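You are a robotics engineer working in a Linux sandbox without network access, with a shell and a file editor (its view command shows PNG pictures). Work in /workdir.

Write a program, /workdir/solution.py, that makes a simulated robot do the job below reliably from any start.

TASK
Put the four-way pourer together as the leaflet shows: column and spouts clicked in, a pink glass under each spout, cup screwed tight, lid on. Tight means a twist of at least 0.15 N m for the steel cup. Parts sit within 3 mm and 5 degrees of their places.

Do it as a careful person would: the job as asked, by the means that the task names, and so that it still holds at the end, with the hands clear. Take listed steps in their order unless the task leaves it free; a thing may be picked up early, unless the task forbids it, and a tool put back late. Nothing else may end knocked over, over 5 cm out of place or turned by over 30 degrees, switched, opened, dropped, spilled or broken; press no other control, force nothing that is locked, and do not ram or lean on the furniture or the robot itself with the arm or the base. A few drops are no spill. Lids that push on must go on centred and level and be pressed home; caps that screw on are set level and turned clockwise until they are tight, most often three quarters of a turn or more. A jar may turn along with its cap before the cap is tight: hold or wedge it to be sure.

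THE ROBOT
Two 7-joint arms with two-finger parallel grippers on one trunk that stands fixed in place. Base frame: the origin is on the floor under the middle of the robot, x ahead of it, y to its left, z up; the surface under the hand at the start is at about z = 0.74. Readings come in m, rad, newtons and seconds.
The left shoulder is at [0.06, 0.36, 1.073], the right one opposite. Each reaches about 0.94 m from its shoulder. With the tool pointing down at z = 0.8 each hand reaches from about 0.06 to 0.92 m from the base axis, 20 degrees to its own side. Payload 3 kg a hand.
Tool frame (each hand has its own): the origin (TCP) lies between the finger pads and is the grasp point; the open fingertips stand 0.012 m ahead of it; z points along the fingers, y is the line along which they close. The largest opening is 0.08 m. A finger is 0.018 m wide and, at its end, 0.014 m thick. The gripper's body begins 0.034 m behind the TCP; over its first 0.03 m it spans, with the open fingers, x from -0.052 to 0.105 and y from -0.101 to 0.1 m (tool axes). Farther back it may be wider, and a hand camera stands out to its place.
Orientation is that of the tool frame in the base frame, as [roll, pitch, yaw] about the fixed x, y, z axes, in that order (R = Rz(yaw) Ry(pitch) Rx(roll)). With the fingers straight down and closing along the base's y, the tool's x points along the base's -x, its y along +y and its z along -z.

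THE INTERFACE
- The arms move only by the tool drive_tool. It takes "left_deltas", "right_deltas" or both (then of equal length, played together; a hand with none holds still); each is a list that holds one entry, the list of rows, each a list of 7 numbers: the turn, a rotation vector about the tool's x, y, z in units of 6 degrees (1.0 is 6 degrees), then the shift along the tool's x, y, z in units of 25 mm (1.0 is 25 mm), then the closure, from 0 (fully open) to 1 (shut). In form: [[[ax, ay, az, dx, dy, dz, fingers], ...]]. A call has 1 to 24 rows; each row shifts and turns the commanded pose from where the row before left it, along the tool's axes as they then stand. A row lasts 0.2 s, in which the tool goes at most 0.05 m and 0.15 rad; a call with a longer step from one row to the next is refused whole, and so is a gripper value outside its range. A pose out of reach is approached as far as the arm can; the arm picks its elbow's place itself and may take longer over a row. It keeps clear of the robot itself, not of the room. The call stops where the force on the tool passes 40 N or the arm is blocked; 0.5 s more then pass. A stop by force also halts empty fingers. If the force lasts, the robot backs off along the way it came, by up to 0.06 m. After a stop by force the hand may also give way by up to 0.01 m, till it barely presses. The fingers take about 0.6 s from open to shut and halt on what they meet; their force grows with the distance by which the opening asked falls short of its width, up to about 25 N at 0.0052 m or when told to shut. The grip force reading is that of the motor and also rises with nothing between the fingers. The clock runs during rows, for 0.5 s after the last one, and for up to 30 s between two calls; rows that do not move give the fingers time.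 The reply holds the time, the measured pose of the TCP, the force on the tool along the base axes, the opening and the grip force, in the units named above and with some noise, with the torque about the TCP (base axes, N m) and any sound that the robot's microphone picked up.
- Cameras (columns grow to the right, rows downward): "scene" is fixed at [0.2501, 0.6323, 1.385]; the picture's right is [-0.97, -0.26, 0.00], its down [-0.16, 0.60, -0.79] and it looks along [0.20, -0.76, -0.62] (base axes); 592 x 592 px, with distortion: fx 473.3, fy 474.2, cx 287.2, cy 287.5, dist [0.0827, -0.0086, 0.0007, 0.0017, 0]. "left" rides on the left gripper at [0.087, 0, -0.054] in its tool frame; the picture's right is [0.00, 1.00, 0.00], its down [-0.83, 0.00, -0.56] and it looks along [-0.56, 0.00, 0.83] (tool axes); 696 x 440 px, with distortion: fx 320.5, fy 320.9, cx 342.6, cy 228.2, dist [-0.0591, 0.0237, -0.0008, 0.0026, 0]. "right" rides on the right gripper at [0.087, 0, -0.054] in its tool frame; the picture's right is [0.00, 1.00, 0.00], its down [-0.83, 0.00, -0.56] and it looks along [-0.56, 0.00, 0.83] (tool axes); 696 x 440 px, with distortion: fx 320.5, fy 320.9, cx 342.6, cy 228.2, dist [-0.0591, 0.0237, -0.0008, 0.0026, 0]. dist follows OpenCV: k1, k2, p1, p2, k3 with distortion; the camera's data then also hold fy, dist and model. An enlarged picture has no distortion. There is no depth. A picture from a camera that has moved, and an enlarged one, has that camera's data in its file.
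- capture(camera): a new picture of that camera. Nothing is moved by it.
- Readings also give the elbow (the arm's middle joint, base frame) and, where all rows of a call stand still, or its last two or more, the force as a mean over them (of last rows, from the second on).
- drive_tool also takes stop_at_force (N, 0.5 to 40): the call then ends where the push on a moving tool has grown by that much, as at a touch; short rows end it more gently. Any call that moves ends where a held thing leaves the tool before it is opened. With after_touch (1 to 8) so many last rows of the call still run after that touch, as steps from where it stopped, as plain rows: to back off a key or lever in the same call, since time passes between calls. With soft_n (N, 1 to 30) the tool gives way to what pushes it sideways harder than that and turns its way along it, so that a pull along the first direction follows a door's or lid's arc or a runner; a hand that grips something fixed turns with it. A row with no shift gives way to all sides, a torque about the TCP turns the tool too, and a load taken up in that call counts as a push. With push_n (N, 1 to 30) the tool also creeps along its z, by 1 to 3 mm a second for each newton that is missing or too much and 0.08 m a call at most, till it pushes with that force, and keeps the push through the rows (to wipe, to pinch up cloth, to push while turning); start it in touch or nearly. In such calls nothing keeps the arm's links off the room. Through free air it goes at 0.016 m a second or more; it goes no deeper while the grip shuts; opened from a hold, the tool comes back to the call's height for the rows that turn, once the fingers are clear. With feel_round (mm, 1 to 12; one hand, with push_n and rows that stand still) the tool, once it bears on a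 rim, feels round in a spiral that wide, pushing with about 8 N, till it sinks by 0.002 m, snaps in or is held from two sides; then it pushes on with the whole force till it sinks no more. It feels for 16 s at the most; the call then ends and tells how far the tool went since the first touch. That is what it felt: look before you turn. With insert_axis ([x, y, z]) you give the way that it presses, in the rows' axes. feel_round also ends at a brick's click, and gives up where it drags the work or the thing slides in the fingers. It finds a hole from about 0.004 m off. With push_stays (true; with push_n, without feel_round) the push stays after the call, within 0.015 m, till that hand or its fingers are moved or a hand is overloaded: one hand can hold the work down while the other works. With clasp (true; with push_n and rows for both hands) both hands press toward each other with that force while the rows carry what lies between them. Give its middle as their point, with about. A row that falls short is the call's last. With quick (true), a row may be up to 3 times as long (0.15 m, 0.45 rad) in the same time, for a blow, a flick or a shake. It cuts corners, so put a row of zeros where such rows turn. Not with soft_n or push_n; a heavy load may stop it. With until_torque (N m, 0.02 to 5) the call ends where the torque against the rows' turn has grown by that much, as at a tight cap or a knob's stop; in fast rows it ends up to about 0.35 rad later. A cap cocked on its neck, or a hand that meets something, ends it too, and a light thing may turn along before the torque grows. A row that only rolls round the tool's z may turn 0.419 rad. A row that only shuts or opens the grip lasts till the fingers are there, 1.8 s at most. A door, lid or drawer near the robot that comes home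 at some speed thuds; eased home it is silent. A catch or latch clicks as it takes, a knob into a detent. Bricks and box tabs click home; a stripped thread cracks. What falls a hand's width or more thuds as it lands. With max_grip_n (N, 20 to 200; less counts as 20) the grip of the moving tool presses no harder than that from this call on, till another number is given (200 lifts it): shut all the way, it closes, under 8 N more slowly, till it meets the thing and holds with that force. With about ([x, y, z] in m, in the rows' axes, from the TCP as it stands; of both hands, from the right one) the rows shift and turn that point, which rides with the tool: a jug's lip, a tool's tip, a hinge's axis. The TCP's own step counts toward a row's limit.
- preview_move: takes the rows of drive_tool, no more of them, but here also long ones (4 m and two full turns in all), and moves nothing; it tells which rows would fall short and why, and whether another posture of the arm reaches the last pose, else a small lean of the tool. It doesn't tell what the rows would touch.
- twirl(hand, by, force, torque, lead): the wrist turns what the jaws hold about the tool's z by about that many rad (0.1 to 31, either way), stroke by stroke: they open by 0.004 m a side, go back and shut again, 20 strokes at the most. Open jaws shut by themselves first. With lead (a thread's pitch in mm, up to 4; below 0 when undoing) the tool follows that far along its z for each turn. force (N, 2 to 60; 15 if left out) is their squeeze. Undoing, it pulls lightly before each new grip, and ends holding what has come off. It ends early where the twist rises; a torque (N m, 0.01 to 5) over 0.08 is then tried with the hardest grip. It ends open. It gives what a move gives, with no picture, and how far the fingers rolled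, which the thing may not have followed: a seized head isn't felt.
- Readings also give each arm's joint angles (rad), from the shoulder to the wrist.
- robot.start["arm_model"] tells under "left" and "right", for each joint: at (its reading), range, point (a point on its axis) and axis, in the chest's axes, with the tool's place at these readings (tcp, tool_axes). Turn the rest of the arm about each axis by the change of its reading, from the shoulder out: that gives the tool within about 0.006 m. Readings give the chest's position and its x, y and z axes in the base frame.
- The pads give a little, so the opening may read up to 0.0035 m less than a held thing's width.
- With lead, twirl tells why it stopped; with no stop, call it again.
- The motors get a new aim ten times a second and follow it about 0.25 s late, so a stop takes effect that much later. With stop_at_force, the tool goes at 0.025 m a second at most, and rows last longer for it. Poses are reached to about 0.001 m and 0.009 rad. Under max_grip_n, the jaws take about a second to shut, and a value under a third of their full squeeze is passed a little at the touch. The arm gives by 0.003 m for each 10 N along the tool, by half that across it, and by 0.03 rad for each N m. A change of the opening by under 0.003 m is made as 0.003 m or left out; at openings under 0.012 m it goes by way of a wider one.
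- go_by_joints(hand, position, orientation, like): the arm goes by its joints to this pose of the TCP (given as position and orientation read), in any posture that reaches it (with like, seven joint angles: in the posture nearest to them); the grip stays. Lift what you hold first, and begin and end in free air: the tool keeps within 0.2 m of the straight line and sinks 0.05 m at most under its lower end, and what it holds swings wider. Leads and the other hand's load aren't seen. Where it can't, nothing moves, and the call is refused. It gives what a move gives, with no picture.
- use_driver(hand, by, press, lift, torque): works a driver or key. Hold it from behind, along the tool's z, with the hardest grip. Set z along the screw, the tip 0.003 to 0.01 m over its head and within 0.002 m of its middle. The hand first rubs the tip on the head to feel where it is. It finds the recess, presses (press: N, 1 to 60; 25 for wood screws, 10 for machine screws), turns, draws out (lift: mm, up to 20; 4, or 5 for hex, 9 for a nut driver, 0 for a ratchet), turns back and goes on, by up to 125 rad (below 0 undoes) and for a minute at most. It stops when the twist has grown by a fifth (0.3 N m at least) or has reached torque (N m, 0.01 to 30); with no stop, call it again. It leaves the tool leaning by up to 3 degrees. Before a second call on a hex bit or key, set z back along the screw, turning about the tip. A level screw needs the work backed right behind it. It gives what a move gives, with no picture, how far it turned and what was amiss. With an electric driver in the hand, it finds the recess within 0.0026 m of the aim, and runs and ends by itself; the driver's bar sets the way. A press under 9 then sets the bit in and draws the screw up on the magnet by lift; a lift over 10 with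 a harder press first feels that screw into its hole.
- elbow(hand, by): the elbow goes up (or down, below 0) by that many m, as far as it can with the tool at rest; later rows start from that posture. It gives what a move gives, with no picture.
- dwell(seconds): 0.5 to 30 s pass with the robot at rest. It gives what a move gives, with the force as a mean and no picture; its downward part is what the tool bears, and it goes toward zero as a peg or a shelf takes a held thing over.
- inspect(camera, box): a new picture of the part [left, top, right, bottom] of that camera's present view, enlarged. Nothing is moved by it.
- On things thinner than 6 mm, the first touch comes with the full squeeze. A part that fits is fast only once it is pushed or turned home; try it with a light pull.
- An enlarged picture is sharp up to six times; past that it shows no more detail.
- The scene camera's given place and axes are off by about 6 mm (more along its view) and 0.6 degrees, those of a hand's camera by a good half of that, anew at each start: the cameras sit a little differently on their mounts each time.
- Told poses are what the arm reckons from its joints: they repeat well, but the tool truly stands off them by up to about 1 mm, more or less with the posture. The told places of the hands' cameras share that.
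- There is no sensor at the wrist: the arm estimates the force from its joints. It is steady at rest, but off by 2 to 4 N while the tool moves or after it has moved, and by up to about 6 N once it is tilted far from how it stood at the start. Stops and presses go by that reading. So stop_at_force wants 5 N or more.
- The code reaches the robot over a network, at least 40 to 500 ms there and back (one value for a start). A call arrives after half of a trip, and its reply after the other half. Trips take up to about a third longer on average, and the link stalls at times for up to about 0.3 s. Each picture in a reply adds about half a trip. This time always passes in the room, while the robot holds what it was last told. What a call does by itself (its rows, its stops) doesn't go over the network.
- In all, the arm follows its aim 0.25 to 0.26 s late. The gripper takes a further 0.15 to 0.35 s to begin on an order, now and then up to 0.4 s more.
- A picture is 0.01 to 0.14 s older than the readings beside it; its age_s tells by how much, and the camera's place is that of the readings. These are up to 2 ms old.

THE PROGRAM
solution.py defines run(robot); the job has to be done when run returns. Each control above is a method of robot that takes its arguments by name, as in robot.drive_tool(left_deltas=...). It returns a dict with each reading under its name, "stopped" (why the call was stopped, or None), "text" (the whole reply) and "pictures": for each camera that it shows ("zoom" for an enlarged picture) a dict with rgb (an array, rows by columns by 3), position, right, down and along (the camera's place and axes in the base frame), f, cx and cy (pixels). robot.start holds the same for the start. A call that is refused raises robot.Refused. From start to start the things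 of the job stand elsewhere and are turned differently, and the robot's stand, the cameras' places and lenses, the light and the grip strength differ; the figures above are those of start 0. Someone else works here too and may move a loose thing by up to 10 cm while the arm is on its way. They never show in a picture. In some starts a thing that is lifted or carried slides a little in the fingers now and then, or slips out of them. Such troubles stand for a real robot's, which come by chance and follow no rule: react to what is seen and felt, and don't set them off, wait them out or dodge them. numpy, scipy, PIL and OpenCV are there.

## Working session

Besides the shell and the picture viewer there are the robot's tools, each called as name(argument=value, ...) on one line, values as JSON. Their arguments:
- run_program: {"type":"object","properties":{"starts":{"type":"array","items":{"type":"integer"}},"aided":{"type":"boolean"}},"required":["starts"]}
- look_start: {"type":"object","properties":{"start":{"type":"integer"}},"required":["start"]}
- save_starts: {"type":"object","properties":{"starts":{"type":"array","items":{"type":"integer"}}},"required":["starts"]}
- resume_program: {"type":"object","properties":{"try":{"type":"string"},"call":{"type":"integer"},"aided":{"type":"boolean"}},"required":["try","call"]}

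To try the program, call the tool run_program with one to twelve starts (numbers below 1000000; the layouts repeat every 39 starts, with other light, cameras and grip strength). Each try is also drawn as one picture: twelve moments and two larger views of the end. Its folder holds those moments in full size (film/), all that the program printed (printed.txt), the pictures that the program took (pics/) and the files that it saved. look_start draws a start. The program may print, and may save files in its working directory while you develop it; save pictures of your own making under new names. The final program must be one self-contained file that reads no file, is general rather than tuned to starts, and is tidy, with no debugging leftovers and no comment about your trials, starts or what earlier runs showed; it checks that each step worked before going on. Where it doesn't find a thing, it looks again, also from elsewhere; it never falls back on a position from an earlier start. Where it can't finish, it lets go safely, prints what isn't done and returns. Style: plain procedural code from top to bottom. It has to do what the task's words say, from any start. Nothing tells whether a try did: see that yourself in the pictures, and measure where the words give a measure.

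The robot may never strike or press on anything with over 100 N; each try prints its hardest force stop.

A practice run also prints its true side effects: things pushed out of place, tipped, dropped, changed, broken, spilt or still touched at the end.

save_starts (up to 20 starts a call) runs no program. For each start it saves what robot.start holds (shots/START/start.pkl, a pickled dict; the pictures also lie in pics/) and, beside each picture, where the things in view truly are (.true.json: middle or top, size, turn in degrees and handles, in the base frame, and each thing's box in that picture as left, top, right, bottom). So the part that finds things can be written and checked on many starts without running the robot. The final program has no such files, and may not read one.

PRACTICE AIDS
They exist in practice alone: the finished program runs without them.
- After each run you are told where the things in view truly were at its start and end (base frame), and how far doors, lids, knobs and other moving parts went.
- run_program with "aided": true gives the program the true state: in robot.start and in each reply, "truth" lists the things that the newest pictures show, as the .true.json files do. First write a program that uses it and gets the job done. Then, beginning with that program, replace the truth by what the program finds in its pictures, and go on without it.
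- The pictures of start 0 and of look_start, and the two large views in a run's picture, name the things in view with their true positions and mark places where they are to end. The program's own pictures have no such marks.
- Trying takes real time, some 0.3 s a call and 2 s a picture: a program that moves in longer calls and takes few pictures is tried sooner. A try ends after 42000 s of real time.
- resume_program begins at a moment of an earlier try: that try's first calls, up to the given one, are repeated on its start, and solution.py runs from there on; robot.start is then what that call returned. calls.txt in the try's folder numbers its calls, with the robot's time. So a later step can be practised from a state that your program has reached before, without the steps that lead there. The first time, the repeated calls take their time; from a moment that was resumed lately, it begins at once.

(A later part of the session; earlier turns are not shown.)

```bash
cd /workdir/dev && cat src/30_arms.py src/35_moves.py
```

```text
# ---------------------------------------------------------------- reach and clearance

def arm_chain(job, hand, joints):
    """Tool poses, joint points and joint axes for an array of postures."""
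    model = job["robot"].start["arm_model"][hand]
    axes_now = np.tile(np.transpose(job["robot"].start["chest axes"]), (len(joints), 1, 1))
    origin = np.array(job["robot"].start["chest position"])
    points, axes = np.empty((2, len(joints), 7, 3))
    for j, (axis, point) in enumerate(zip(unit(np.array(model["axis"])), np.array(model["point"]))):
        points[:, j], axes[:, j] = axes_now @ point + origin, axes_now @ axis
        skew, angle = np.cross(np.eye(3), axis), (joints[:, j] - model["at"][j])[:, None, None]
        axes_now = axes_now @ (np.eye(3) + np.sin(angle) * skew + (1 - np.cos(angle)) * (skew @ skew))
        origin = points[:, j] - axes_now @ point
    tools = np.tile(np.eye(4), (len(joints), 1, 1))
    tools[:, :3, :3] = axes_now @ np.transpose(model["tool_axes"])
    tools[:, :3, 3] = axes_now @ np.array(model["tcp"]) + origin
    return tools, points, axes


def solve_arm(job, hand, targets, joints=None):
    """Postures for an array of tool poses, and how far (rad) each keeps from the joints' ends.

    From given joints the arm moves as little as it can, as it does in rows; else it keeps its elbow up.
    """
    low, high = np.transpose(job["robot"].start["arm_model"][hand]["range"])
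    low = np.maximum(low, LEAST_BEND)
    pull = np.zeros(7)
    if joints is None:
        pull = np.array([0.3, 0.03, 0.3, 0.03, 0.06, 0.02, 0.02])
        joints = np.tile(REST_POSTURE, (len(targets), 1))
        _, points, axes = arm_chain(job, hand, joints[:1])
        out = targets[:, :3, 3] - 0.2 * targets[:, :3, 2] - points[0, 0]
        bearing = np.arctan2(out[:, 1], out[:, 0])
        roll = axes[0, 6, 2] * (np.arctan2(-targets[:, 0, 1], targets[:, 1, 1]) - bearing)
        joints[:, 0] = axes[0, 0, 2] * bearing
        joints[:, 6] += (roll - joints[:, 6] + np.pi) % (2 * np.pi) - np.pi
    for round_ in range(30 if pull.any() else 10):
        tools, points, axes = arm_chain(job, hand, joints)
        swing = Rotation.from_matrix(targets[:, :3, :3] @ tools[:, :3, :3].swapaxes(1, 2)).as_rotvec()
        error = np.c_[targets[:, :3, 3] - tools[:, :3, 3], 0.3 * swing][..., None]
        rates = np.concatenate([np.cross(axes, tools[:, None, :3, 3] - points), 0.3 * axes], axis=2)
        drift = pull * (REST_POSTURE - joints) + 0.5 * (pull > 0) * (np.clip(joints, low + 0.3, high - 0.3) - joints)
        drift = drift[..., None] * (round_ < 26)
        step = (rates @ np.linalg.solve(rates.swapaxes(1, 2) @ rates + 1e-4 * np.eye(6),
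                                        error - rates.swapaxes(1, 2) @ drift) + drift)[..., 0]
        joints = np.clip(joints + step / np.maximum(1, np.abs(step).max(axis=1, keepdims=True) / 0.3), low, high)
    spare = np.minimum(joints - low, high - joints).min(axis=1)
    return joints, np.where(np.abs(error).max(axis=(1, 2)) < 1 * MM, spare, -1.0)


def hand_balls(width):
    """Balls (x, y, z, radius) that cover the hand at an opening (m), in the tool frame."""
    half = width / MM / 2
    balls = [(x, side * (half + y), z, 4) for side in (-1, 1) for x in (-5, 5) for y in (4, 10.5) for z in (8, 0)]
    balls += [(x, side * (half + y), z, 6) for side in (-1, 1) for x in (-5, 5)
              for y, z in ((12, -9), (17, -18), (21, -27))]
    balls += [(x, y, -45, 11) for x in (-11, 11) for y in np.linspace(-92, 92, 15)]
    balls += [(0, y, z, radius) for y in np.linspace(-80, 80, 7) for z, radius in ((-65, 26), (-92, 30))]
    balls += [(-42, y, z, 13) for y in (-8, 8) for z in (-68, -86)]
    balls += [(92, 0, -74, 23), (65, 0, -88, 12), (45, 0, -96, 12), (-42, 42, -135, 30), (-42, -42, -135, 30)]
    balls += [(0, 0, z, 48) for z in (-140, -175, -210, -245)]
    return MM * np.array(balls)


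def place_balls(tools, balls):
    centres = balls[:, :3] @ tools[:, :3, :3].swapaxes(1, 2) + tools[:, None, :3, 3]
    return np.dstack([centres, np.broadcast_to(balls[:, 3], centres.shape[:2])])


def arm_balls(job, hand, joints):
    """Balls that cover elbow, forearm and wrist in an array of postures."""
    _, points, axes = arm_chain(job, hand, joints)
    elbow, wrist = points[:, 3], points[:, 5]
    back = axes[:, 4] * np.sign(((elbow - wrist) * axes[:, 4]).sum(axis=1, keepdims=True))
    inward = axes[:, 5] * (1 if hand == "right" else -1)
    balls = [(elbow + 0.05 * axes[:, 3], 0.065), (elbow - 0.05 * axes[:, 3], 0.065), (wrist, 0.06),
             (wrist + 0.075 * inward, 0.06), (wrist + 0.1 * back + 0.08 * inward, 0.045),
             (wrist + 0.2 * back + 0.02 * inward, 0.065), (wrist + 0.3 * back, 0.065)]
    return np.stack([np.c_[centre, np.full(len(joints), radius)] for centre, radius in balls], axis=1)


def clearance(balls, things):
    """For each set of balls, its least distance from the things, up to ROOMY."""
    least = np.full(balls.shape[:-1], ROOMY)
    for thing in things:
        form = SHAPES[thing["kind"]]
        near = norm(balls[..., :3] - apply(thing["pose"], form["middle"]), axis=-1) \
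            < form["radius"] + balls[..., 3] + ROOMY
        local, radii = apply(inv(thing["pose"]), balls[near][:, :3]), balls[near][:, 3]
        for solid in form["solids"]:
            out = np.maximum(solid["low"] - local, local - solid["high"])
            if "radii" in solid:
                girth = np.interp(local[:, 2], [solid["low"][2], solid["high"][2]], solid["radii"])
                out = np.c_[norm(local[:, :2], axis=1) - girth, out[:, 2]]
            gap = norm(np.maximum(out, 0), axis=1) + np.minimum(out.max(axis=1), 0) - radii
            least[near] = np.minimum(least[near], gap - BERTH.get(thing["kind"], 0))
    return least.min(axis=-1)


def other_hand(hand):
    return "left" if hand == "right" else "right"


def joints_of(job, hand):
    return np.array(job["reading"][hand + "_joint angles"])


def obstacles(job, *left_out):
    return [thing for thing in job["things"] if not thing["hand"] and all(thing is not t for t in left_out)]


def arm_clearance(job, hand, joints, balls, things, other_waits=False):
    """For each posture, the room round the arm and the balls that ride on its tool."""
    other = other_hand(hand)
    resting = job["waiting"][other] if other_waits else joints_of(job, other)[None]
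    theirs = np.r_[arm_balls(job, other, resting)[0],
                   place_balls(arm_chain(job, other, resting)[0], hand_balls(0.0)[::-3])[0]]
    arm = arm_balls(job, hand, joints) + [0, 0, 0, 10 * MM]
    ours = np.concatenate([place_balls(arm_chain(job, hand, joints)[0], balls), arm], axis=1)
    large = ours[:, ours[0, :, 3] > 20 * MM, None]
    between = norm(large[..., :3] - theirs[:, :3], axis=-1) - large[..., 3] - theirs[:, 3]
    return np.minimum(clearance(ours, things), between.min(axis=(1, 2)) - 30 * MM)


def riding_balls(job, hand):
    """Balls that cover the hand as it is now, with what it holds."""
    balls = [hand_balls(job["reading"][hand + "_width"])]
    for thing in job["things"]:
        if thing["hand"] == hand:
            points = outline(SHAPES[thing["kind"]], np.ones(3))[0][::5]
            balls.append(np.c_[apply(thing["in_hand"], points), np.full(len(points), 5 * MM)])
    return np.vstack(balls)


def rate_poses(job, hand, tools, width, things, room, rise=0.0):
    """A cost for each tool pose; infinite where the arm can't get there from above with that much room."""
    costs = np.full(len(tools), np.inf)
    balls = hand_balls(width)
    lifts = [shift(z=z) for z in np.unique(rise * np.array([0, 0.2, 0.5, 1]))]
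    free = np.min([clearance(place_balls(lift @ tools, balls), things) for lift in lifts], axis=0)
    able = np.flatnonzero(free >= room)
    if len(able):
        above, spare_above = solve_arm(job, hand, lifts[-1] @ tools[able])
        joints, spare = solve_arm(job, hand, tools[able], above)
        spare = np.minimum(spare, spare_above)
        free = np.min([free[able]] + [arm_clearance(job, hand, q, balls, things, True) for q in (joints, above)], axis=0)
        cost = 8 * MM / np.maximum(free, MM) + 0.15 / np.maximum(spare, 0.01) \
            + 0.1 * (joints[:, [0, 2, 4]] ** 2).sum(axis=1) + 0.05 * np.abs(joints[:, 6] - joints_of(job, hand)[6])
        costs[able] = np.where((spare > 0.06) & (free >= room), cost, np.inf)
    return costs


# ---------------------------------------------------------------- moving

def tool_pose(job, hand):
    reading = job["reading"]
    return frame(reading[hand + "_position"], Rotation.from_euler("xyz", reading[hand + "_orientation"]).as_matrix())


def held_by(job, hand):
    return next((thing for thing in job["things"] if thing["hand"] == hand), None)


def take_reading(job, hand, reply):
    """Keep a reply's readings, carry a held thing along, and notice if it has gone."""
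    job["reading"] = reply
    job["aim"][hand] = tool_pose(job, hand)
    thing = held_by(job, hand)
    if thing:
        thing["pose"] = tool_pose(job, hand) @ thing["in_hand"]
        if reply[hand + "_width"] < 4 * MM:
            thing.update(hand=None, lost=True)
            raise RuntimeError("the %s slipped out of the fingers" % thing["kind"])
    return reply


def play(job, hand, rows, **options):
    rows = [[float(value) for value in row] + [job["closure"][hand]] for row in rows]
    return take_reading(job, hand, job["robot"].drive_tool(**{hand + "_deltas": [rows]}, **options))


def drive(job, hand, target, stride=35 * MM, touch=None):
    """Go straight to a pose. With touch (N) the move may end early on something: then True is returned."""
    start = job["aim"][hand]
    whole = step_between(start, target)
    count = max(1, int(np.ceil(max(norm(whole[3:]) / stride, norm(whole[:3]) / 0.12))))
    poses = [nudged(start, whole * i / count) for i in range(count)]
    rows = [np.r_[np.degrees(whole[:3] @ pose[:3, :3]) / 6, whole[3:] @ pose[:3, :3] / 0.025] / count for pose in poses]
    for first in range(0, count, 24):
        reply = play(job, hand, rows[first:first + 24], **({"stop_at_force": touch} if touch else {}))
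        if reply["stopped"] and touch:
            return True
        if reply["stopped"]:
            raise RuntimeError("the %s arm was stopped: %s" % (hand, reply["stopped"]))
    short = step_between(tool_pose(job, hand), target)
    if norm(short[3:]) > 6 * MM or norm(short[:3]) > 0.05:
        raise RuntimeError("the %s arm fell short of its aim" % hand)
    job["aim"][hand] = target
    return False


def set_fingers(job, hand, width):
    """Drive the fingers to an opening (m) and return the one that they reach."""
    aim = job["aim"][hand]
    job["closure"][hand] = float(np.clip(1 - width / FULL_OPENING, 0, 1))
    reply = play(job, hand, [np.zeros(6)])
    if not reply["stopped"]:
        job["aim"][hand] = aim
    return reply[hand + "_width"]


def swing(job, hand, target, joints):
    orientation = Rotation.from_matrix(target[:3, :3]).as_euler("xyz")
    reply = take_reading(job, hand, job["robot"].go_by_joints(
        hand=hand, position=target[:3, 3].tolist(), orientation=orientation.tolist(), like=joints.tolist()))
    if reply["stopped"]:
        raise RuntimeError("the %s arm was stopped: %s" % (hand, reply["stopped"]))


def routes(job, hand, target):
    """Clear ways to a pose, best first: how far to rise, then the pose over the target and its posture."""
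    lifts = np.array([shift(z=z) for z in np.arange(0, 0.29, 0.04)])
    balls, things = riding_balls(job, hand), obstacles(job)
    ups, up_spare = solve_arm(job, hand, lifts @ job["aim"][hand], np.tile(joints_of(job, hand), (len(lifts), 1)))
    final = solve_arm(job, hand, target[None])[0]
    downs, down_spare = solve_arm(job, hand, lifts @ target, np.tile(final, (len(lifts), 1)))
    up_room, down_room = [arm_clearance(job, hand, joints, balls, things) for joints in (ups, downs)]
    up_good = np.logical_and.accumulate((up_spare >= 0) & (up_room >= min(up_room[0], 4 * MM) - 2 * MM))
    down_good = np.logical_and.accumulate((down_spare > 0.02) & (down_room >= min(down_room[0], 4 * MM) - 2 * MM))
    found, ramp = [], np.linspace(-3 * MM, 60 * MM, 25)
    for up, down in sorted(np.argwhere(np.outer(up_good, down_good)).tolist(), key=sum):
        if found and up + down > min(found)[0]:
            break
        room = arm_clearance(job, hand, np.linspace(ups[up], downs[down], 25), balls, things)
        if (room > np.minimum(8 * MM, np.minimum(up_room[up_good].max() + ramp,
                                                 down_room[down_good].max() + ramp[::-1]))).all():
            found.append((up + down + 0.3 * (ROOMY - room.min()) / MM, up, down))
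    return [(lifts[up], lifts[down] @ target, downs[down]) for _, up, down in sorted(found)]


def travel(job, hand, target, detour=True):
    """Bring the tool to a pose through free air: up, across by the joints, and down."""
    if norm(step_between(job["aim"][hand], target)) < 3 * MM:
        return
    for lift, over, joints in routes(job, hand, target)[:1]:
        if lift[2, 3] > 0:
            drive(job, hand, lift @ job["aim"][hand])
        try:
            swing(job, hand, over, joints)
        except job["robot"].Refused as refusal:
            log("refused", refusal)
            break
        if over[2, 3] > target[2, 3] + MM:
            drive(job, hand, target)
        return
    if not detour:
        raise RuntimeError("the %s arm finds no clear way" % hand)
    log("detour")
    halfway = (joints_of(job, hand) + solve_arm(job, hand, target[None])[0][0]) / 2
    posture = solve_arm(job, hand, CROSSING[hand][None])[0]
    posture[0, 6] = halfway[6]
    travel(job, hand, arm_chain(job, hand, posture)[0][0], detour=False)
    travel(job, hand, target, detour=False)


def call_up(job, hand):
    """Make room for a hand: the other one goes to its waiting place."""
    travel(job, other_hand(hand), WAITING[other_hand(hand)])
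```

```bash
cd /workdir/dev && cat src/40_edges.py src/45_look.py src/50_find.py
```

```text
# ---------------------------------------------------------------- fitting shapes to pictures

def make_view(picture, camera, screens=()):
    """A picture with its camera's pose, its edge tensor and the things that stand before the lens."""
    tone = cv2.GaussianBlur(np.sqrt(np.asarray(picture["rgb"], np.float32) + 4), (0, 0), 0.9)
    grey = tone.mean(axis=2, keepdims=True)
    tone = grey + 2 * cv2.GaussianBlur(tone - grey, (0, 0), 1.0)
    across = cv2.Scharr(tone, cv2.CV_32F, 1, 0, scale=1 / 32)
    down = cv2.Scharr(tone, cv2.CV_32F, 0, 1, scale=1 / 32)
    tensor = np.dstack([(across * across + down * down).mean(axis=2),
                        (across * across - down * down).mean(axis=2),
                        (2 * across * down).mean(axis=2)])
    return {"rgb": np.asarray(picture["rgb"]), "tensor": tensor, "camera": camera, "screens": list(screens),
            "faint": 6 * float(np.median(tensor[..., 0])) + 0.03 ** 2,
            "focal": np.array([picture["f"], picture.get("fy", picture["f"])]),
            "centre": np.array([picture["cx"], picture["cy"]]) - PIXEL_MIDDLE,
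            "lens": np.array(picture.get("dist", np.zeros(5)), float)}


def project(view, points):
    """Pixels and depths of base-frame points, and whether they fall in the picture."""
    local = apply(inv(view["camera"]), points)
    depth = np.maximum(local[..., 2], 1e-3)
    x, y = local[..., 0] / depth, local[..., 1] / depth
    k1, k2, p1, p2, k3 = view["lens"]
    r2 = np.minimum(x * x + y * y, 3.0)
    gain = 1 + r2 * (k1 + r2 * (k2 + r2 * k3))
    bent = np.stack([x * gain + 2 * p1 * x * y + p2 * (r2 + 2 * x * x),
                     y * gain + 2 * p2 * x * y + p1 * (r2 + 2 * y * y)], axis=-1)
    pixels = bent * view["focal"] + view["centre"]
    size = np.array(view["rgb"].shape[1::-1])
    shown = (pixels > 2).all(axis=-1) & (pixels < size - 3).all(axis=-1) & (r2 < 3.0) & (depth > 0.01)
    return pixels, depth, shown


def sample(image, pixels):
    """The image at a two-dimensional array of pixels."""
    return cv2.remap(image, pixels.astype(np.float32), None, cv2.INTER_LINEAR)


def hidden_by(form, pose, points, eye, grow):
    """Which points the solids, grown by so much, hide from the eye."""
    back = inv(pose)
    start = apply(back, points)
    ray = apply(back, eye) - start + 1e-12
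    hidden = np.zeros(len(points), bool)
    if norm(np.cross(form["middle"] - start, unit(ray)), axis=1).min(initial=9) > form["radius"] + grow:
        return hidden
    for solid in form["solids"]:
        cuts = np.array([solid["low"] - grow - start, solid["high"] + grow - start]) / ray
        enter = np.maximum(cuts.min(axis=0).max(axis=1), 0)
        leave = np.minimum(cuts.max(axis=0).min(axis=1), 1)
        hit = enter < leave
        if "radii" in solid and hit.any():
            slope = np.diff(solid["radii"])[0] / (solid["high"][2] - solid["low"][2])
            radius = solid["radii"][0] + grow + slope * (start[:, 2] - solid["low"][2])
            a = (ray[:, :2] ** 2).sum(axis=1) - (slope * ray[:, 2]) ** 2
            b = (ray[:, :2] * start[:, :2]).sum(axis=1) - radius * slope * ray[:, 2]
            c = (start[:, :2] ** 2).sum(axis=1) - radius ** 2
            at = np.array([enter, leave, np.clip(-b / (a + 1e-15), enter, leave)])
            hit &= (a * at * at + 2 * b * at + c).min(axis=0) < 0
        hidden |= hit
    return hidden


def outline(form, eye):
    """The wires' samples together with the flanks of the round solids, as seen from the eye."""
    points, ways = [form["points"]], [form["ways"]]
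    for solid in form["solids"]:
        if "radii" not in solid:
            continue
        bottom, top = solid["low"][2], solid["high"][2]
        at_eye = solid["radii"][0] + np.diff(solid["radii"])[0] * (eye[2] - bottom) / (top - bottom)
        if abs(at_eye) >= norm(eye[:2]):
            continue
        count = max(1, int((top - bottom) / form["spacing"]))
        for side in (-1, 1):
            angle = np.arctan2(eye[1], eye[0]) + side * np.arccos(at_eye / norm(eye[:2]))
            ends = np.c_[np.outer(solid["radii"], [np.cos(angle), np.sin(angle)]), [bottom, top]]
            points.append(ends[0] + np.outer((np.arange(count) + 0.5) / count, ends[1] - ends[0]))
            ways.append(np.tile(unit(ends[1] - ends[0]), (count, 1)))
    return np.vstack(points), np.vstack(ways)


def edge_profiles(form, pose, view, reach, screens):
    """The picture's edge strength across each visible edge sample, out to reach (m) on both sides."""
    eye = view["camera"][:3, 3]
    points, ways = outline(form, apply(inv(pose), eye))
    points, ways = apply(pose, points), ways @ pose[:3, :3].T
    keep = project(view, points)[2] & (norm(np.cross(ways, unit(points - eye)), axis=1) > 0.3)
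    points, ways = points[keep], ways[keep]
    keep = np.ones(len(points), bool) if form["clear"] else ~hidden_by(form, pose, points, eye, -0.2 * MM)
    for other, place in list(screens) + view["screens"]:
        if not other["clear"]:
            keep &= ~hidden_by(other, place, points + 4 * MM * unit(eye - points), eye, 0.8 * MM)
    points, ways = points[keep], ways[keep]
    if len(points) < 6:
        return None
    pixels, depth, _ = project(view, points)
    along = unit(project(view, points + 1e-4 * ways)[0] - pixels)
    normal = along[:, ::-1] * [-1, 1]
    pull = np.stack([((project(view, points + 1e-4 * axis)[0] - pixels) * normal).sum(axis=1) / 1e-4
                     for axis in np.eye(3)], axis=1)
    scale = view["focal"][0] / np.median(depth)
    half = int(np.ceil(reach * scale)) + 2
    offsets = np.arange(-half, half + 0.1, 0.5)
    track = pixels[:, None] + offsets[:, None] * normal[:, None]
    stride = np.clip(0.3 * form["spacing"] * scale, 0.7, 2.0)
    tensor = np.mean([sample(view["tensor"], track + k * stride * along[:, None]) for k in (-1, 0, 1)], axis=0)
    double = np.c_[normal[:, 0] ** 2 - normal[:, 1] ** 2, 2 * normal[:, 0] * normal[:, 1]]
    aligned = (tensor[..., 1:] * double[:, None]).sum(axis=2)
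    strength = gaussian_filter1d(np.sqrt(np.maximum(tensor[..., 0] + aligned, 0) / 2), 1.0, axis=1)
    credit = np.maximum(aligned, 0) / (tensor[..., 0] + view["faint"])
    before, here, after = strength[:, :-2], strength[:, 1:-1], strength[:, 2:]
    is_peak = (here > before) & (here >= after)
    between = np.where(is_peak, 0.25 * (before - after) / np.minimum(before - 2 * here + after, -1e-9), 0)
    return {"slopes": np.c_[np.cross(points - pose[:3, 3], pull), pull], "scale": scale, "half": half,
            "peak_at": offsets[1:-1] + between, "credit": credit[:, 1:-1] * is_peak,
            "strength": here * is_peak, "pixels": pixels, "normal": normal}


def best_jump(profiles, freedom, reach):
    """The step, within reach and the freedom given, that lays most samples on edges."""
    slopes = np.vstack([p["slopes"] / p["scale"] for p in profiles]) @ freedom
    span = np.minimum(2.5, 0.8 * reach / (np.abs(slopes).max(axis=0) + 1e-9))
    trials = np.random.default_rng(0).uniform(-1, 1, (900, len(span))) * span
    trials[:300] *= np.linspace(0, 1, 300)[:, None]
    total = np.zeros(len(trials))
    for p in profiles:
        width = max(1.0, 0.12 * reach * p["scale"])
        smooth = gaussian_filter1d(maximum_filter1d(p["credit"], 2 * int(1.5 * width) + 1, axis=1), 1.5 * width, axis=1)
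        smooth = np.pad(smooth, ((0, 0), (1, 1)))
        index = np.clip(np.rint(2 * (trials @ (p["slopes"] @ freedom).T + p["half"])), 0, 4 * p["half"])
        total += smooth[np.arange(len(smooth)), index.astype(int)].sum(axis=1)
    return freedom @ trials[np.argmax(total / len(slopes) - 0.004 * (trials ** 2).sum(axis=1))]


def matches(profile, step, tolerance):
    """For each sample after the step: how far off its likeliest edge is (pixels), and its weight."""
    miss = profile["peak_at"] - (profile["slopes"] @ step)[:, None]
    weight = profile["credit"] * np.exp(-0.5 * (miss / max(0.8, tolerance * profile["scale"])) ** 2)
    rows, best = np.arange(len(miss)), (weight * np.sqrt(profile["strength"])).argmax(axis=1)
    return miss[rows, best], weight[rows, best]


def fit(form, guess, views, freedom, reach, screens=(), tolerance=0.2 * MM):
    """Lay a shape on the edges in the views. The columns of freedom are the likely steps from the guess.

    Returns the pose and the share of its visible edges that the pictures bear out.
    """
    pose, share = guess, 0.0
    undo = np.linalg.pinv(freedom)
    while True:
        last = reach <= 4 * tolerance
        profiles = [edge_profiles(form, pose, view, reach, screens) for view in views]
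        profiles = [p for p in profiles if p]
        if not profiles:
            return pose, 0.0
        step = np.zeros(6) if reach < 1.5 * MM or last else best_jump(profiles, freedom, reach)
        so_far = undo @ step_between(guess, pose)
        slack = max(tolerance, 0.15 * reach)
        for _ in range(5):
            stiffness, drive, weights = np.eye(len(so_far)), -so_far - undo @ step, []
            for p in profiles:
                miss, weight = matches(p, step, slack)
                weights.append(weight)
                slopes = p["slopes"] @ freedom
                weighed = slopes.T * weight / (3 * max(0.8, slack * p["scale"]) ** 2)
                stiffness += weighed @ slopes
                drive += weighed @ miss
            step = step + freedom @ np.linalg.solve(stiffness, drive)
            share = float(np.concatenate(weights).mean())
        pose = nudged(pose, step)
        if last:
            return pose, share
        reach *= 0.45


def leeway(turns, shifts, pose=None):
    """Likely steps for fit(): turns (degrees) and shifts (mm) along the axes of a pose or of the base."""
    sizes = np.r_[np.radians(turns), MM * np.array(shifts)]
    axes = np.eye(3) if pose is None else pose[:3, :3]
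    return (np.kron(np.eye(2), axes) * sizes)[:, sizes > 0]


# ---------------------------------------------------------------- looking

def look(job, hand, focus=None):
    """A picture from a hand's camera: the whole view, or enlarged to hold the focus points."""
    tool = tool_pose(job, hand)
    camera = tool @ job["mount"][hand]
    if focus is None:
        picture = job["robot"].capture(camera=hand)["pictures"][hand]
    else:
        whole = dict(job["optics"][hand], camera=camera)
        size = np.array(whole["rgb"].shape[1::-1])
        pixels = np.clip(project(whole, focus)[0], 0, size)
        extent = size * np.clip((np.ptp(pixels, axis=0) / size).max(), 0.25, 0.8)
        corner = np.clip((pixels.min(axis=0) + pixels.max(axis=0) - extent) / 2, 0, size - extent)
        window = [int(value) for value in np.r_[corner, corner + extent]]
        picture = job["robot"].inspect(camera=hand, box=window)["pictures"]["zoom"]
    return make_view(picture, camera, [(finger_shape(job["reading"][hand + "_width"]), tool)])


def around(points, margin):
    """The points, each spread out by a margin: a focus for look()."""
    return (np.atleast_2d(points)[:, None] + margin * np.r_[np.eye(3), -np.eye(3)]).reshape(-1, 3)


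def points_of(thing):
    return apply(thing["pose"], outline(SHAPES[thing["kind"]], np.ones(3))[0])


def middle_of(thing):
    return apply(thing["pose"], SHAPES[thing["kind"]]["middle"])


def of_kind(things, kind):
    return [thing for thing in things if thing["kind"] == kind]


def screens_of(things, left_out=None):
    return [(SHAPES[thing["kind"]], thing["pose"]) for thing in things
            if thing is not left_out and thing["kind"] != "table"]


def viewing_pose(job, hand, point, distance, yaw, slant):
    """The tool pose whose camera looks at a point, so many degrees off straight down."""
    camera = shift(*point) @ turn("z", yaw) @ turn("y", -slant) @ DOWN @ turn("z", 90) @ shift(z=-distance)
    return camera @ inv(job["mount"][hand])


def calibrate(job, hand, thing):
    """Find how a hand's camera sits on its mount, from the way one thing looks from several sides."""
    call_up(job, hand)
    tools = np.array([viewing_pose(job, hand, middle_of(thing), 0.28, yaw, slant)
                      for yaw in range(0, 360, 15) for slant in (5, 25, 40)])
    tools = tools[rate_poses(job, hand, tools, FULL_OPENING, obstacles(job), 30 * MM) < 1.2]
    chosen = [0]
    while len(chosen) < 5:
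        chosen.append(norm(tools[:, None, :3, :3] - tools[chosen, :3, :3], axis=(2, 3)).min(axis=1).argmax())
    tools = tools[chosen]
    sightings = []
    for tool in tools[np.argsort(solve_arm(job, hand, tools)[0][:, 6])]:
        travel(job, hand, tool)
        view = look(job, hand, around(points_of(thing), 15 * MM))
        pose, share = fit(SHAPES[thing["kind"]], thing["pose"], [view], leeway((1, 1, 1.5), (7, 7, 5)), 20 * MM,
                          screens_of(job["things"], thing))
        log("cal", st(thing["pose"], pose), share)
        if share > 0.45:
            sightings.append((view["camera"], inv(view["camera"]) @ pose))
    if len(sightings) < 4:
        raise RuntimeError("the %s camera can't be calibrated on the %s" % (hand, thing["kind"]))

    def misfit(steps):
        mount, pose = nudged(np.eye(4), steps[:6]), nudged(thing["pose"], steps[6:])
        errors = [step_between(pose, camera @ mount @ seen) for camera, seen in sightings] + [0.2 * steps[:6]]
        return (np.array(errors) * [0.15, 0.15, 0.2, 1, 1, 1] / MM).ravel()[:-3]

    result = least_squares(misfit, np.zeros(12), loss="soft_l1", f_scale=0.5)
    log("mount", hand, np.degrees(result.x[:3]), result.x[3:6] / MM, result.fun.std(), np.abs(result.fun).max())
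    if np.abs(result.fun).max() > 2:
        raise RuntimeError("the views of the %s disagree" % thing["kind"])
    job["mount"][hand] = job["mount"][hand] @ nudged(np.eye(4), result.x[:6])
    thing["pose"] = levelled(nudged(thing["pose"], result.x[6:]))


def levelled(pose):
    return shift(*pose[:3, 3]) @ turn("z", heading_of(pose[:3, 0]))


# ---------------------------------------------------------------- searching the pictures

def resting(kind, tilt):
    """How a thing lies at a tilt on a level top, with its middle over the origin."""
    pose = turn("y", tilt)
    if kind in FURNITURE:
        return pose
    lowest = min(apply(pose, hull_of(solid))[:, 2].min() for solid in SHAPES[kind]["solids"])
    return shift(-apply(pose, SHAPES[kind]["middle"])[0], 0, -lowest) @ pose


def pixels_of(view, points):
    return np.rint(np.clip(project(view, points)[0], -9000, 9000)).astype(np.int32)


def covered(view, screens, grow):
    """The pixels that the screens, grown by so much, take up in a view."""
    mask = np.zeros(view["rgb"].shape[:2], np.uint8)
    for form, pose in screens:
        for solid in form["solids"]:
            cv2.fillConvexPoly(mask, cv2.convexHull(pixels_of(view, apply(pose, hull_of(solid, grow)))), 1)
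    return mask > 0


def bare_top(view, things):
    """The pixels in which a view shows the table's top, if that is known, and none of the things."""
    mask = np.ones(view["rgb"].shape[:2], np.uint8)
    for table in of_kind(things, "table"):
        mask = cv2.fillPoly(0 * mask, [pixels_of(view, apply(table["pose"], 0.99 * SHAPES["table"]["points"]))], 1)
    return (mask > 0) & ~covered(view, view["screens"] + screens_of(things), 2.5 * MM)


def tints(view, bare):
    """A view's colours as logarithms, less those of the bare top."""
    light = np.log(cv2.GaussianBlur(view["rgb"].astype(np.float32), (0, 0), 2) + 8)
    return light - (np.median(light[bare], axis=0) if bare.any() else 0)


def pinkness(views, glass, things):
    """How much redder than the table a glass looks."""
    values = []
    for view in views:
        bare = bare_top(view, [thing for thing in things if not SHAPES[thing["kind"]]["clear"]])
        inside = bare & covered(view, screens_of([glass]), -3 * MM)
        if inside.sum() > 100:
            values.append(tints(view, bare)[inside] @ [1, -1.5, 0.5])
    return float(np.median(np.concatenate(values))) if values else 0.0


def make_chart(views, low, high, cell, things):
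    """A grid over a level top, and what each view shows beside the known things: edges and dark or steely spots."""
    layers = []
    for view in views:
        bare = bare_top(view, things)
        tint = tints(view, bare)
        dark = cv2.morphologyEx(tint.max(axis=2), cv2.MORPH_BLACKHAT, np.ones((31, 31)))
        spots = np.clip(dark / 0.7 + tint @ [-2, -2, 4], 0, 1)
        normals = view["tensor"][..., 1:] / (view["tensor"][..., :1] + 2 * view["faint"])
        layers.append((np.dstack([normals, spots, bare]) * bare[..., None]).astype(np.float32))
    size = 4 * np.ceil((np.array(high[:2]) - low[:2]) / cell / 4).astype(int)
    return {"views": views, "layers": layers, "corner": np.array(low), "size": size, "cell": cell, "plans": {}}


def plan_at(chart, height):
    """The chart's layers, laid on a level plane and averaged. Edge normals come as doubled angles."""
    if height not in chart["plans"]:
        rows, columns = chart["size"]
        x, y = (np.mgrid[:rows:4, :columns:4] + 1.5) * chart["cell"]
        points = np.dstack([x, y, np.full_like(x, height)]) + chart["corner"]
        total = np.zeros((4, rows, columns), np.float32)
        for view, layers in zip(chart["views"], chart["layers"]):
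            pixels = project(view, points)[0]
            ahead = unit(project(view, points + [MM, 0, 0])[0] - pixels)
            fine = cv2.resize(np.dstack([pixels, ahead]).astype(np.float32), (columns, rows))
            seen = sample(layers, fine[..., :2])
            normals = (seen[..., 0] - 1j * seen[..., 1]) * (fine[..., 2] + 1j * fine[..., 3]) ** 2
            total += [normals.real, normals.imag, seen[..., 2], seen[..., 3]]
        chart["plans"][height] = [cv2.GaussianBlur(part / (total[3] + 0.3), (0, 0), 0.6) for part in total[:3]]
    return chart["plans"][height]


def likely_poses(chart, kind, rest, headings, count):
    """The poses, turned and shifted from a rest pose, at which a shape agrees best with the chart."""
    form, eye, cell = SHAPES[kind], np.array([0, 0, 3.0]), chart["cell"]
    points, ways = outline(form, apply(inv(rest), eye))
    points, ways = apply(rest, points), ways @ rest[:3, :3].T
    keep = np.flatnonzero((np.abs(ways[:, 2]) < 0.9) & ~hidden_by(form, rest, points, eye, -0.2 * MM))
    keep = keep[::len(keep) // 90 + 1]
    normals = -(unit(ways[keep, :2]) @ [1, 1j]) ** 2 / len(keep)
    marks = [(point, normal, 0) for point, normal in zip(points[keep], normals)]
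    if kind in BULK:
        bulk = apply(rest, hull_of(form["solids"][BULK[kind]]))
        marks += [(point, 0, 0.3 / len(bulk)) for point in (bulk + bulk.mean(axis=0)) / 2]
    margin, (rows, columns) = int(norm(points, axis=1).max() / cell) + 2, chart["size"]
    scores = np.zeros((len(headings), rows, columns), np.float32)
    for point, normal, spot in marks:
        plan = [np.pad(part, margin) for part in plan_at(chart, round(point[2] / cell / 3) * 3 * cell)]
        for score, spin in zip(scores, np.exp(1j * np.radians(headings))):
            at = np.round(spin * complex(*point[:2]) / cell) + margin * (1 + 1j)
            for part, weight in zip(plan, ((normal * spin ** 2).real, (normal * spin ** 2).imag, spot)):
                if weight:
                    cv2.scaleAdd(part[int(at.real):, int(at.imag):][:rows, :columns], weight, score, score)
    peaks = np.argwhere((scores == maximum_filter(scores, (3, 7, 7), mode="wrap")) & (scores > 0.1))
    peaks = peaks[np.argsort(-scores[tuple(peaks.T)])[:count]]
    return [(shift(*chart["corner"] + cell * np.array([i, j, 0])) @ turn("z", headings[h]) @ rest, scores[h, i, j])
            for h, i, j in peaks]
```

```bash
cd /workdir/dev && cat src/60_plan.py devhead.py exp1.py exp2.py
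```

```text
# ---------------------------------------------------------------- choosing grips

ROUND = ("glass", "cup", "spout", "lid")
GIRTH = {"column": 24 * MM, "glass": 44.5 * MM, "cross": 26 * MM, "cup": 56 * MM, "spout": 18 * MM, "lid": 15.5 * MM}


def grips_for(kind):
    """Tool poses in a part's frame, with the fingers closing along its y, and what each costs."""
    grips, costs = [], []
    for lean in range(-100, 101, 10):
        slanted = np.sign(lean) * (abs(lean) >= 30)
        spots = {"column": [(0, 80)], "glass": [(0, 54 - abs(lean) / 8)], "cup": [(0, 58 - abs(lean) / 10)],
                 "cross": [(x, 15.5 + abs(lean) / 20) for x in (-28, 28, -44, 44)],
                 "spout": [(6.5 * slanted, 35 - abs(lean) / 13)], "lid": [(0, 25.5 + abs(lean) / 20)]}[kind]
        if abs(lean) <= {"cross": 30, "lid": 40}.get(kind, 100):
            grips += [shift(x * MM, 0, z * MM) @ turn("y", lean) @ DOWN for x, z in spots]
            costs += [abs(lean) / 40 + (x < -20) * 0.5 + (abs(x) > 40) * 1.0 for x, _ in spots]
    return np.array(grips), np.array(costs)


def alike(kind, pose):
    """The poses in which a part looks just the same and has its y level."""
    if tilt_of(pose) < 20:
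        return np.array([pose @ turn("z", angle) for angle in range(0, 360, 15 if kind in ROUND else 90)])
    angle = heading_of(pose[2, :2])
    angle = angle if kind in ROUND else 90 * round(angle / 90)
    return np.array([pose @ turn("z", angle), pose @ turn("z", angle + 180)])


def in_plain_sight(job, hand, tools, point, things):
    eyes = (tools @ job["mount"][hand])[:, :3, 3]
    hidden = np.zeros(len(eyes), bool)
    for thing in things:
        if thing["kind"] in ("cup", "column"):
            hidden |= hidden_by(SHAPES[thing["kind"]], thing["pose"], eyes, point, 6 * MM)
    return ~hidden


def best_holds(job, hand, thing, poses, grips, spread, room):
    """For each grip, the least cost of holding the thing in one of the poses, and that pose."""
    things = obstacles(job, thing)
    options = np.concatenate([alike(thing["kind"], pose) for pose in poses])
    tools = (options[None] @ grips[:, None]).reshape(-1, 4, 4)
    costs = rate_poses(job, hand, tools, GIRTH[thing["kind"]] + spread, things, room, 60 * MM)
    costs = costs.reshape(len(grips), len(options))
    for i, option in enumerate(options):
        costs[:, i] += 3 * ~in_plain_sight(job, hand, option @ grips, option[:3, 3] + [0, 0, 20 * MM], things)
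    return costs.min(axis=1), options[costs.argmin(axis=1)]


def plan_carry(job, thing, goals, start=None):
    """The best way to take the thing to one of the goals in a single grip, or None."""
    best = None
    for hand in HANDS:
        grips, costs = grips_for(thing["kind"])
        taking, poses = best_holds(job, hand, thing, [thing["pose"] if start is None else start], grips, 18 * MM, 2 * MM)
        able = np.isfinite(taking)
        if not able.any():
            continue
        raised = [shift(z=2 * MM) @ goal for goal in goals]
        totals = (costs + taking)[able] + best_holds(job, hand, thing, raised, grips[able], 10 * MM, 1 * MM)[0]
        i = totals.argmin()
        if totals[i] < (best["cost"] if best else np.inf):
            best = {"cost": totals[i], "hand": hand, "grip": grips[able][i], "pose": poses[able][i]}
    return best


import sys,time,pickle
np.set_printoptions(precision=2,suppress=True,linewidth=220)
_LOG={}
def log(*a):
    if 'f' not in _LOG: _LOG['f']=open('log.txt','w',buffering=1)
    r=_LOG.get('robot')
    print('[%d %.0f]'%((r.n,r.t) if r else (0,0)),*[round(float(x),3) if isinstance(x,(float,np.floating)) else x for x in a],file=_LOG['f'])
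def st(a,b):
    s=step_between(a,b); return np.r_[np.degrees(s[:3]),s[3:]*1000]
_KNOWN=('time','left_','right_','chest','left joints','right joints','taken')
class Rec:
    def __init__(s,robot):
        s._r=robot; s.start=robot.start; s.Refused=robot.Refused; s.n=0; s.t=0; s.truth=None; _LOG['robot']=s
        s.f=open('rec.pkl','wb'); s._put('start',{},robot.start)
    def _put(s,name,kw,r):
        r=dict(r); r['pictures']={k:{a:b for a,b in v.items() if a!='rgb'} for k,v in r.get('pictures',{}).items()}
        pickle.dump((name,kw,r),s.f); s.f.flush(); s.t=r.get('time',s.t); s.truth=r.get('truth',s.truth)
        x=[l for l in r['text'].split('\n') if l and not l.startswith(_KNOWN) and 'so far' not in l]
        if x: log('   >',name,' | '.join(x))
    def __getattr__(s,name):
        def f(**kw):
            s.n+=1
            r=getattr(s._r,name)(**kw); s._put(name,kw,r); return r
        return f
def true_things(s):
    sys.path.insert(0,'/workdir/dev'); from lay import truth
    T=truth(s%39); out=[]
    add=lambda k,p,**kw: out.append(dict(kind=k,pose=p,hand=None,lost=False,seat=None,**kw))
    c=[t for t in T if t['name']=='square column'][0]['centre']
    add('table',shift(c[0]+.19,c[1]-.27,.74)); add('rack',shift(c[0]-.03,c[1],.74))
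    L=[t for t in T if t['name']=='pourer leaflet'] or [dict(centre=[c[0]+.393,c[1]-.09],yaw=-90)]
    add('leaflet',shift(*L[0]['centre'][:2],.743)@turn('z',L[0]['yaw']+90)@shift(-.0965)@turn('y',-62))
    for t in T:
        k={'pourer foot':'foot','red cross piece':'cross','pink shot glass':'glass','red lid':'lid','square column':'column','spout':'spout','steel cup':'cup'}.get(t['name'])
        if k: add(k,shift(*t['centre'])@turn('z',t['yaw'])@turn('y',t['tilt'])@shift(z=-t['size'][2]/2))
    return out
def one(job,k): return [t for t in job['things'] if t['kind']==k][0]
def one(job,k): return [t for t in job['things'] if t['kind']==k][0]
def info(job,h,goal,th):
    r=job['reading']; log('     at',st(goal,th['pose']),'F',r[h+'_wrist_force'],'M',r[h+'_moment'],'w',r[h+'_width'],r[h+'_gripper_force'])
def pick(job,th,goals):
    plan=plan_carry(job,th,goals); h=plan['hand']; th['pose']=plan['pose']; k=th['kind']
    log('PICK',k,h,plan['cost'],'grip tilt',180-tilt_of(plan['grip']),'tool tilt',180-tilt_of(th['pose']@plan['grip']))
    call_up(job,h); set_fingers(job,h,FULL_OPENING); travel(job,h,shift(z=.06)@th['pose']@plan['grip'])
    v=look(job,h,around(points_of(th),.015))
    p,s=fit(SHAPES[k],th['pose'],[v],leeway((0,0,4),(3,3,.5)),8*MM,screens_for(job,th)); log('  seen',st(th['pose'],p),s); th['pose']=p
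    set_fingers(job,h,GIRTH[k]+.018); drive(job,h,shift(z=.03)@p@plan['grip']); drive(job,h,p@plan['grip'],touch=8)
    w=set_fingers(job,h,0); th['hand']=h; th['in_hand']=inv(tool_pose(job,h))@p; th['in_hand'][1,3]=0; info(job,h,p,th)
    drive(job,h,shift(z=.05)@job['aim'][h]); info(job,h,p,th); return h
def hover(job,h,th,base,seats,up):
    c,poses=best_holds(job,h,th,[shift(z=.002)@base['pose']@s for s in seats],inv(th['in_hand'])[None],.01,.0005)
    seat=inv(base['pose'])@shift(z=-.002)@poses[0]; k=th['kind']; log(' HOVER',c)
    travel(job,h,shift(z=up+.008)@base['pose']@seat@inv(th['in_hand']))
    vs=[look(job,h),look(job,h,np.r_[around(points_of(th),.005),around((base['pose']@seat)[:3,3],.03)])]
    p,s=fit(SHAPES[k],th['pose'],vs,leeway((.5,2,.5),(1,.3,1),tool_pose(job,h)),5*MM,screens_for(job,th))
    log('  inhand',st(th['in_hand'],inv(tool_pose(job,h))@p),s); th['pose']=p; th['in_hand']=inv(tool_pose(job,h))@p
    p,s=fit(SHAPES[base['kind']],base['pose'],vs,leeway((.2,.2,1.5),(2,2,1)),6*MM,screens_for(job,base)); log('  base',st(base['pose'],p),s); base['pose']=p
    goal=p@seat; drive(job,h,shift(z=up+.003)@goal@inv(th['in_hand'])); info(job,h,goal,th)
    return goal
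def push(job,h,th,goal,n,rows=8,**kw):
    play(job,h,[np.zeros(6)]*rows,push_n=n,insert_axis=(-tool_pose(job,h)[2,:3]).tolist(),**kw); info(job,h,goal,th)
def lower(job,h,th,goal):
    drive(job,h,shift(z=-.003)@goal@inv(th['in_hand']),stride=.002,touch=6); info(job,h,goal,th)
def release(job,h,th,goal):
    th['hand']=None; th['pose']=goal; set_fingers(job,h,GIRTH[th['kind']]+.01); drive(job,h,shift(z=.05)@job['aim'][h])
    v=look(job,h,around(points_of(th),.015)); p,s=fit(SHAPES[th['kind']],goal,[v],leeway((1,1,1),(2,2,2)),5*MM,screens_for(job,th))
    log('  after',st(goal,p),s,[(t['centre'],t['yaw'],t['tilt'],t['foot_top_z']) for t in job['robot'].truth or [] if norm(t['centre']-middle_of(th))<.015])
def run(robot):
    robot=Rec(robot)
    job=dict(robot=robot,reading=robot.start,things=true_things(3),closure={h:0. for h in HANDS},mount={h:CAMERA_MOUNT for h in HANDS},optics={h:make_view(robot.start['pictures'][h],None) for h in HANDS})
    job['aim']={h:tool_pose(job,h) for h in HANDS}; job['waiting']={h:solve_arm(job,h,WAITING[h][None])[0] for h in HANDS}
    sp=[t for t in job['things'] if t['kind']=='spout']
    for t,a in zip(sp+[one(job,'cup')],(188,-35,240,0,32)):
        t['pose']=shift(*middle_of(t))@turn('z',a)@turn('y',tilt_of(t['pose']))@shift(*-SHAPES[t['kind']]['middle'])
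    foot,rack,col,cross,cup,lid=[one(job,k) for k in('foot','rack','column','cross','cup','lid')]
    calibrate(job,'left',rack); calibrate(job,'right',foot)
    s=shift(z=.023); h=pick(job,col,[foot['pose']@s]); g=hover(job,h,col,foot,[s],.019); lower(job,h,col,g); push(job,h,col,g,28,feel_round=3); release(job,h,col,g)
    sp=[t for t in sp if plan_carry(job,t,[rack['pose']@shift(a*MM,b*MM,.009) for a,b in RACK_HOLES])]; sp=sp[::-1]
    for t in sp:
        ss=[shift(a*MM,b*MM,.009) for a,b in RACK_HOLES]; h=pick(job,t,[rack['pose']@s for s in ss]); g=hover(job,h,t,rack,ss,.016); lower(job,h,t,shift(z=.004)@g); release(job,h,t,shift(z=-.002)@g)
    for gl,(x,y) in zip([t for t in job['things'] if t['kind']=='glass'],OUTLETS):
        s=shift(x*MM,y*MM,.016); h=pick(job,gl,[foot['pose']@s]); g=hover(job,h,gl,foot,[s],.006); lower(job,h,gl,g); release(job,h,gl,g)
    s=shift(z=.087); h=pick(job,cross,[col['pose']@s]); g=hover(job,h,cross,col,[s],.024); lower(job,h,cross,g); release(job,h,cross,g)
    spot=shift(.66,-.36,.74); h=pick(job,cup,[spot]); c,p=best_holds(job,h,cup,[spot],inv(cup['in_hand'])[None],.01,.001); g=p[0]
    travel(job,h,shift(z=.02)@g@inv(cup['in_hand'])); look(job,h); lower(job,h,cup,g); release(job,h,cup,g)
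    s=shift(z=.012); h=pick(job,cup,[cross['pose']@s]); g=hover(job,h,cup,cross,[s],.012); lower(job,h,cup,g)
    for i in range(2):
        take_reading(job,h,robot.twirl(hand=h,by=20,force=15,torque=0.22,lead=1.25)); info(job,h,g,cup); look(job,h); log([t for t in robot.truth or [] if t['name'] in('steel cup','pourer foot','red cross piece')])
    release(job,h,cup,g)
    for t,(x,y) in zip(sp,OUTLETS):
        s=shift(x*MM,y*MM,-.0075); h=pick(job,t,[cross['pose']@s]); g=hover(job,h,t,cross,[s],.0195); lower(job,h,t,g); push(job,h,t,g,28,feel_round=3); release(job,h,t,g)
    s=shift(z=.062); h=pick(job,lid,[cup['pose']@s]); g=hover(job,h,lid,cup,[s],.008); lower(job,h,lid,g); push(job,h,lid,g,28,feel_round=3); release(job,h,lid,g)

def go_and_look(job, point, distance, slants):
    choices = []
    for hand in HANDS:
        tools = np.array([viewing_pose(job, hand, point, distance, yaw, slant)
                          for slant in slants for yaw in range(0, 360, 30)])
        costs = rate_poses(job, hand, tools, FULL_OPENING, obstacles(job), 30 * MM) + np.repeat(slants, 12) / 30
        costs += abs(point[1] - WAITING[hand][1, 3])
        choices.append((costs.min(), hand, tools[costs.argmin()]))
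    cost, hand, tool = min(choices)
    log('view',point,hand,cost,tilt_of(tool@job['mount'][hand]))
    call_up(job, hand); travel(job, hand, tool)
    return look(job, hand)
def which(robot):
    import glob
    d=[]
    for s in range(39):
        r=pickle.load(open('/workdir/dev/startpos.pkl','rb'))[s]
        d.append(norm(np.r_[robot.start['left_position'],robot.start['right_position']]-r))
    import os
    return int(os.getcwd().split('start')[-1])
def run(robot):
    robot=Rec(robot); import os; s=int(os.getcwd().split('start')[-1])
    job=dict(robot=robot,reading=robot.start,things=[],closure={h:0. for h in HANDS},mount={h:CAMERA_MOUNT for h in HANDS},optics={h:make_view(robot.start['pictures'][h],None) for h in HANDS})
    job['aim']={h:tool_pose(job,h) for h in HANDS}; job['waiting']={h:solve_arm(job,h,WAITING[h][None])[0] for h in HANDS}
    for h,pts in (('left',[(0.5,0.2),(0.66,0.05)]),('right',[(0.5,-0.3),(0.68,-0.22)])):
        call_up(job,h)
        for p in pts:
            travel(job,h,viewing_pose(job,h,(*p,.74),0.5,0,15)); look(job,h)
    job['things']=[t for t in true_things(s) if t['kind'] in('table','leaflet','rack','foot')]
    calibrate(job,'right',one(job,'foot')); calibrate(job,'left',one(job,'rack'))
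    pickle.dump(job['mount'],open('mount.pkl','wb'))
    for x,y in [(-.21,.29),(.05,.29),(.05,0),(-.21,0),(-.21,-.27),(.08,-.27)]:
        go_and_look(job,apply(one(job,'table')['pose'],np.array([x,y,0])),0.37,(0,12,24,36))
```

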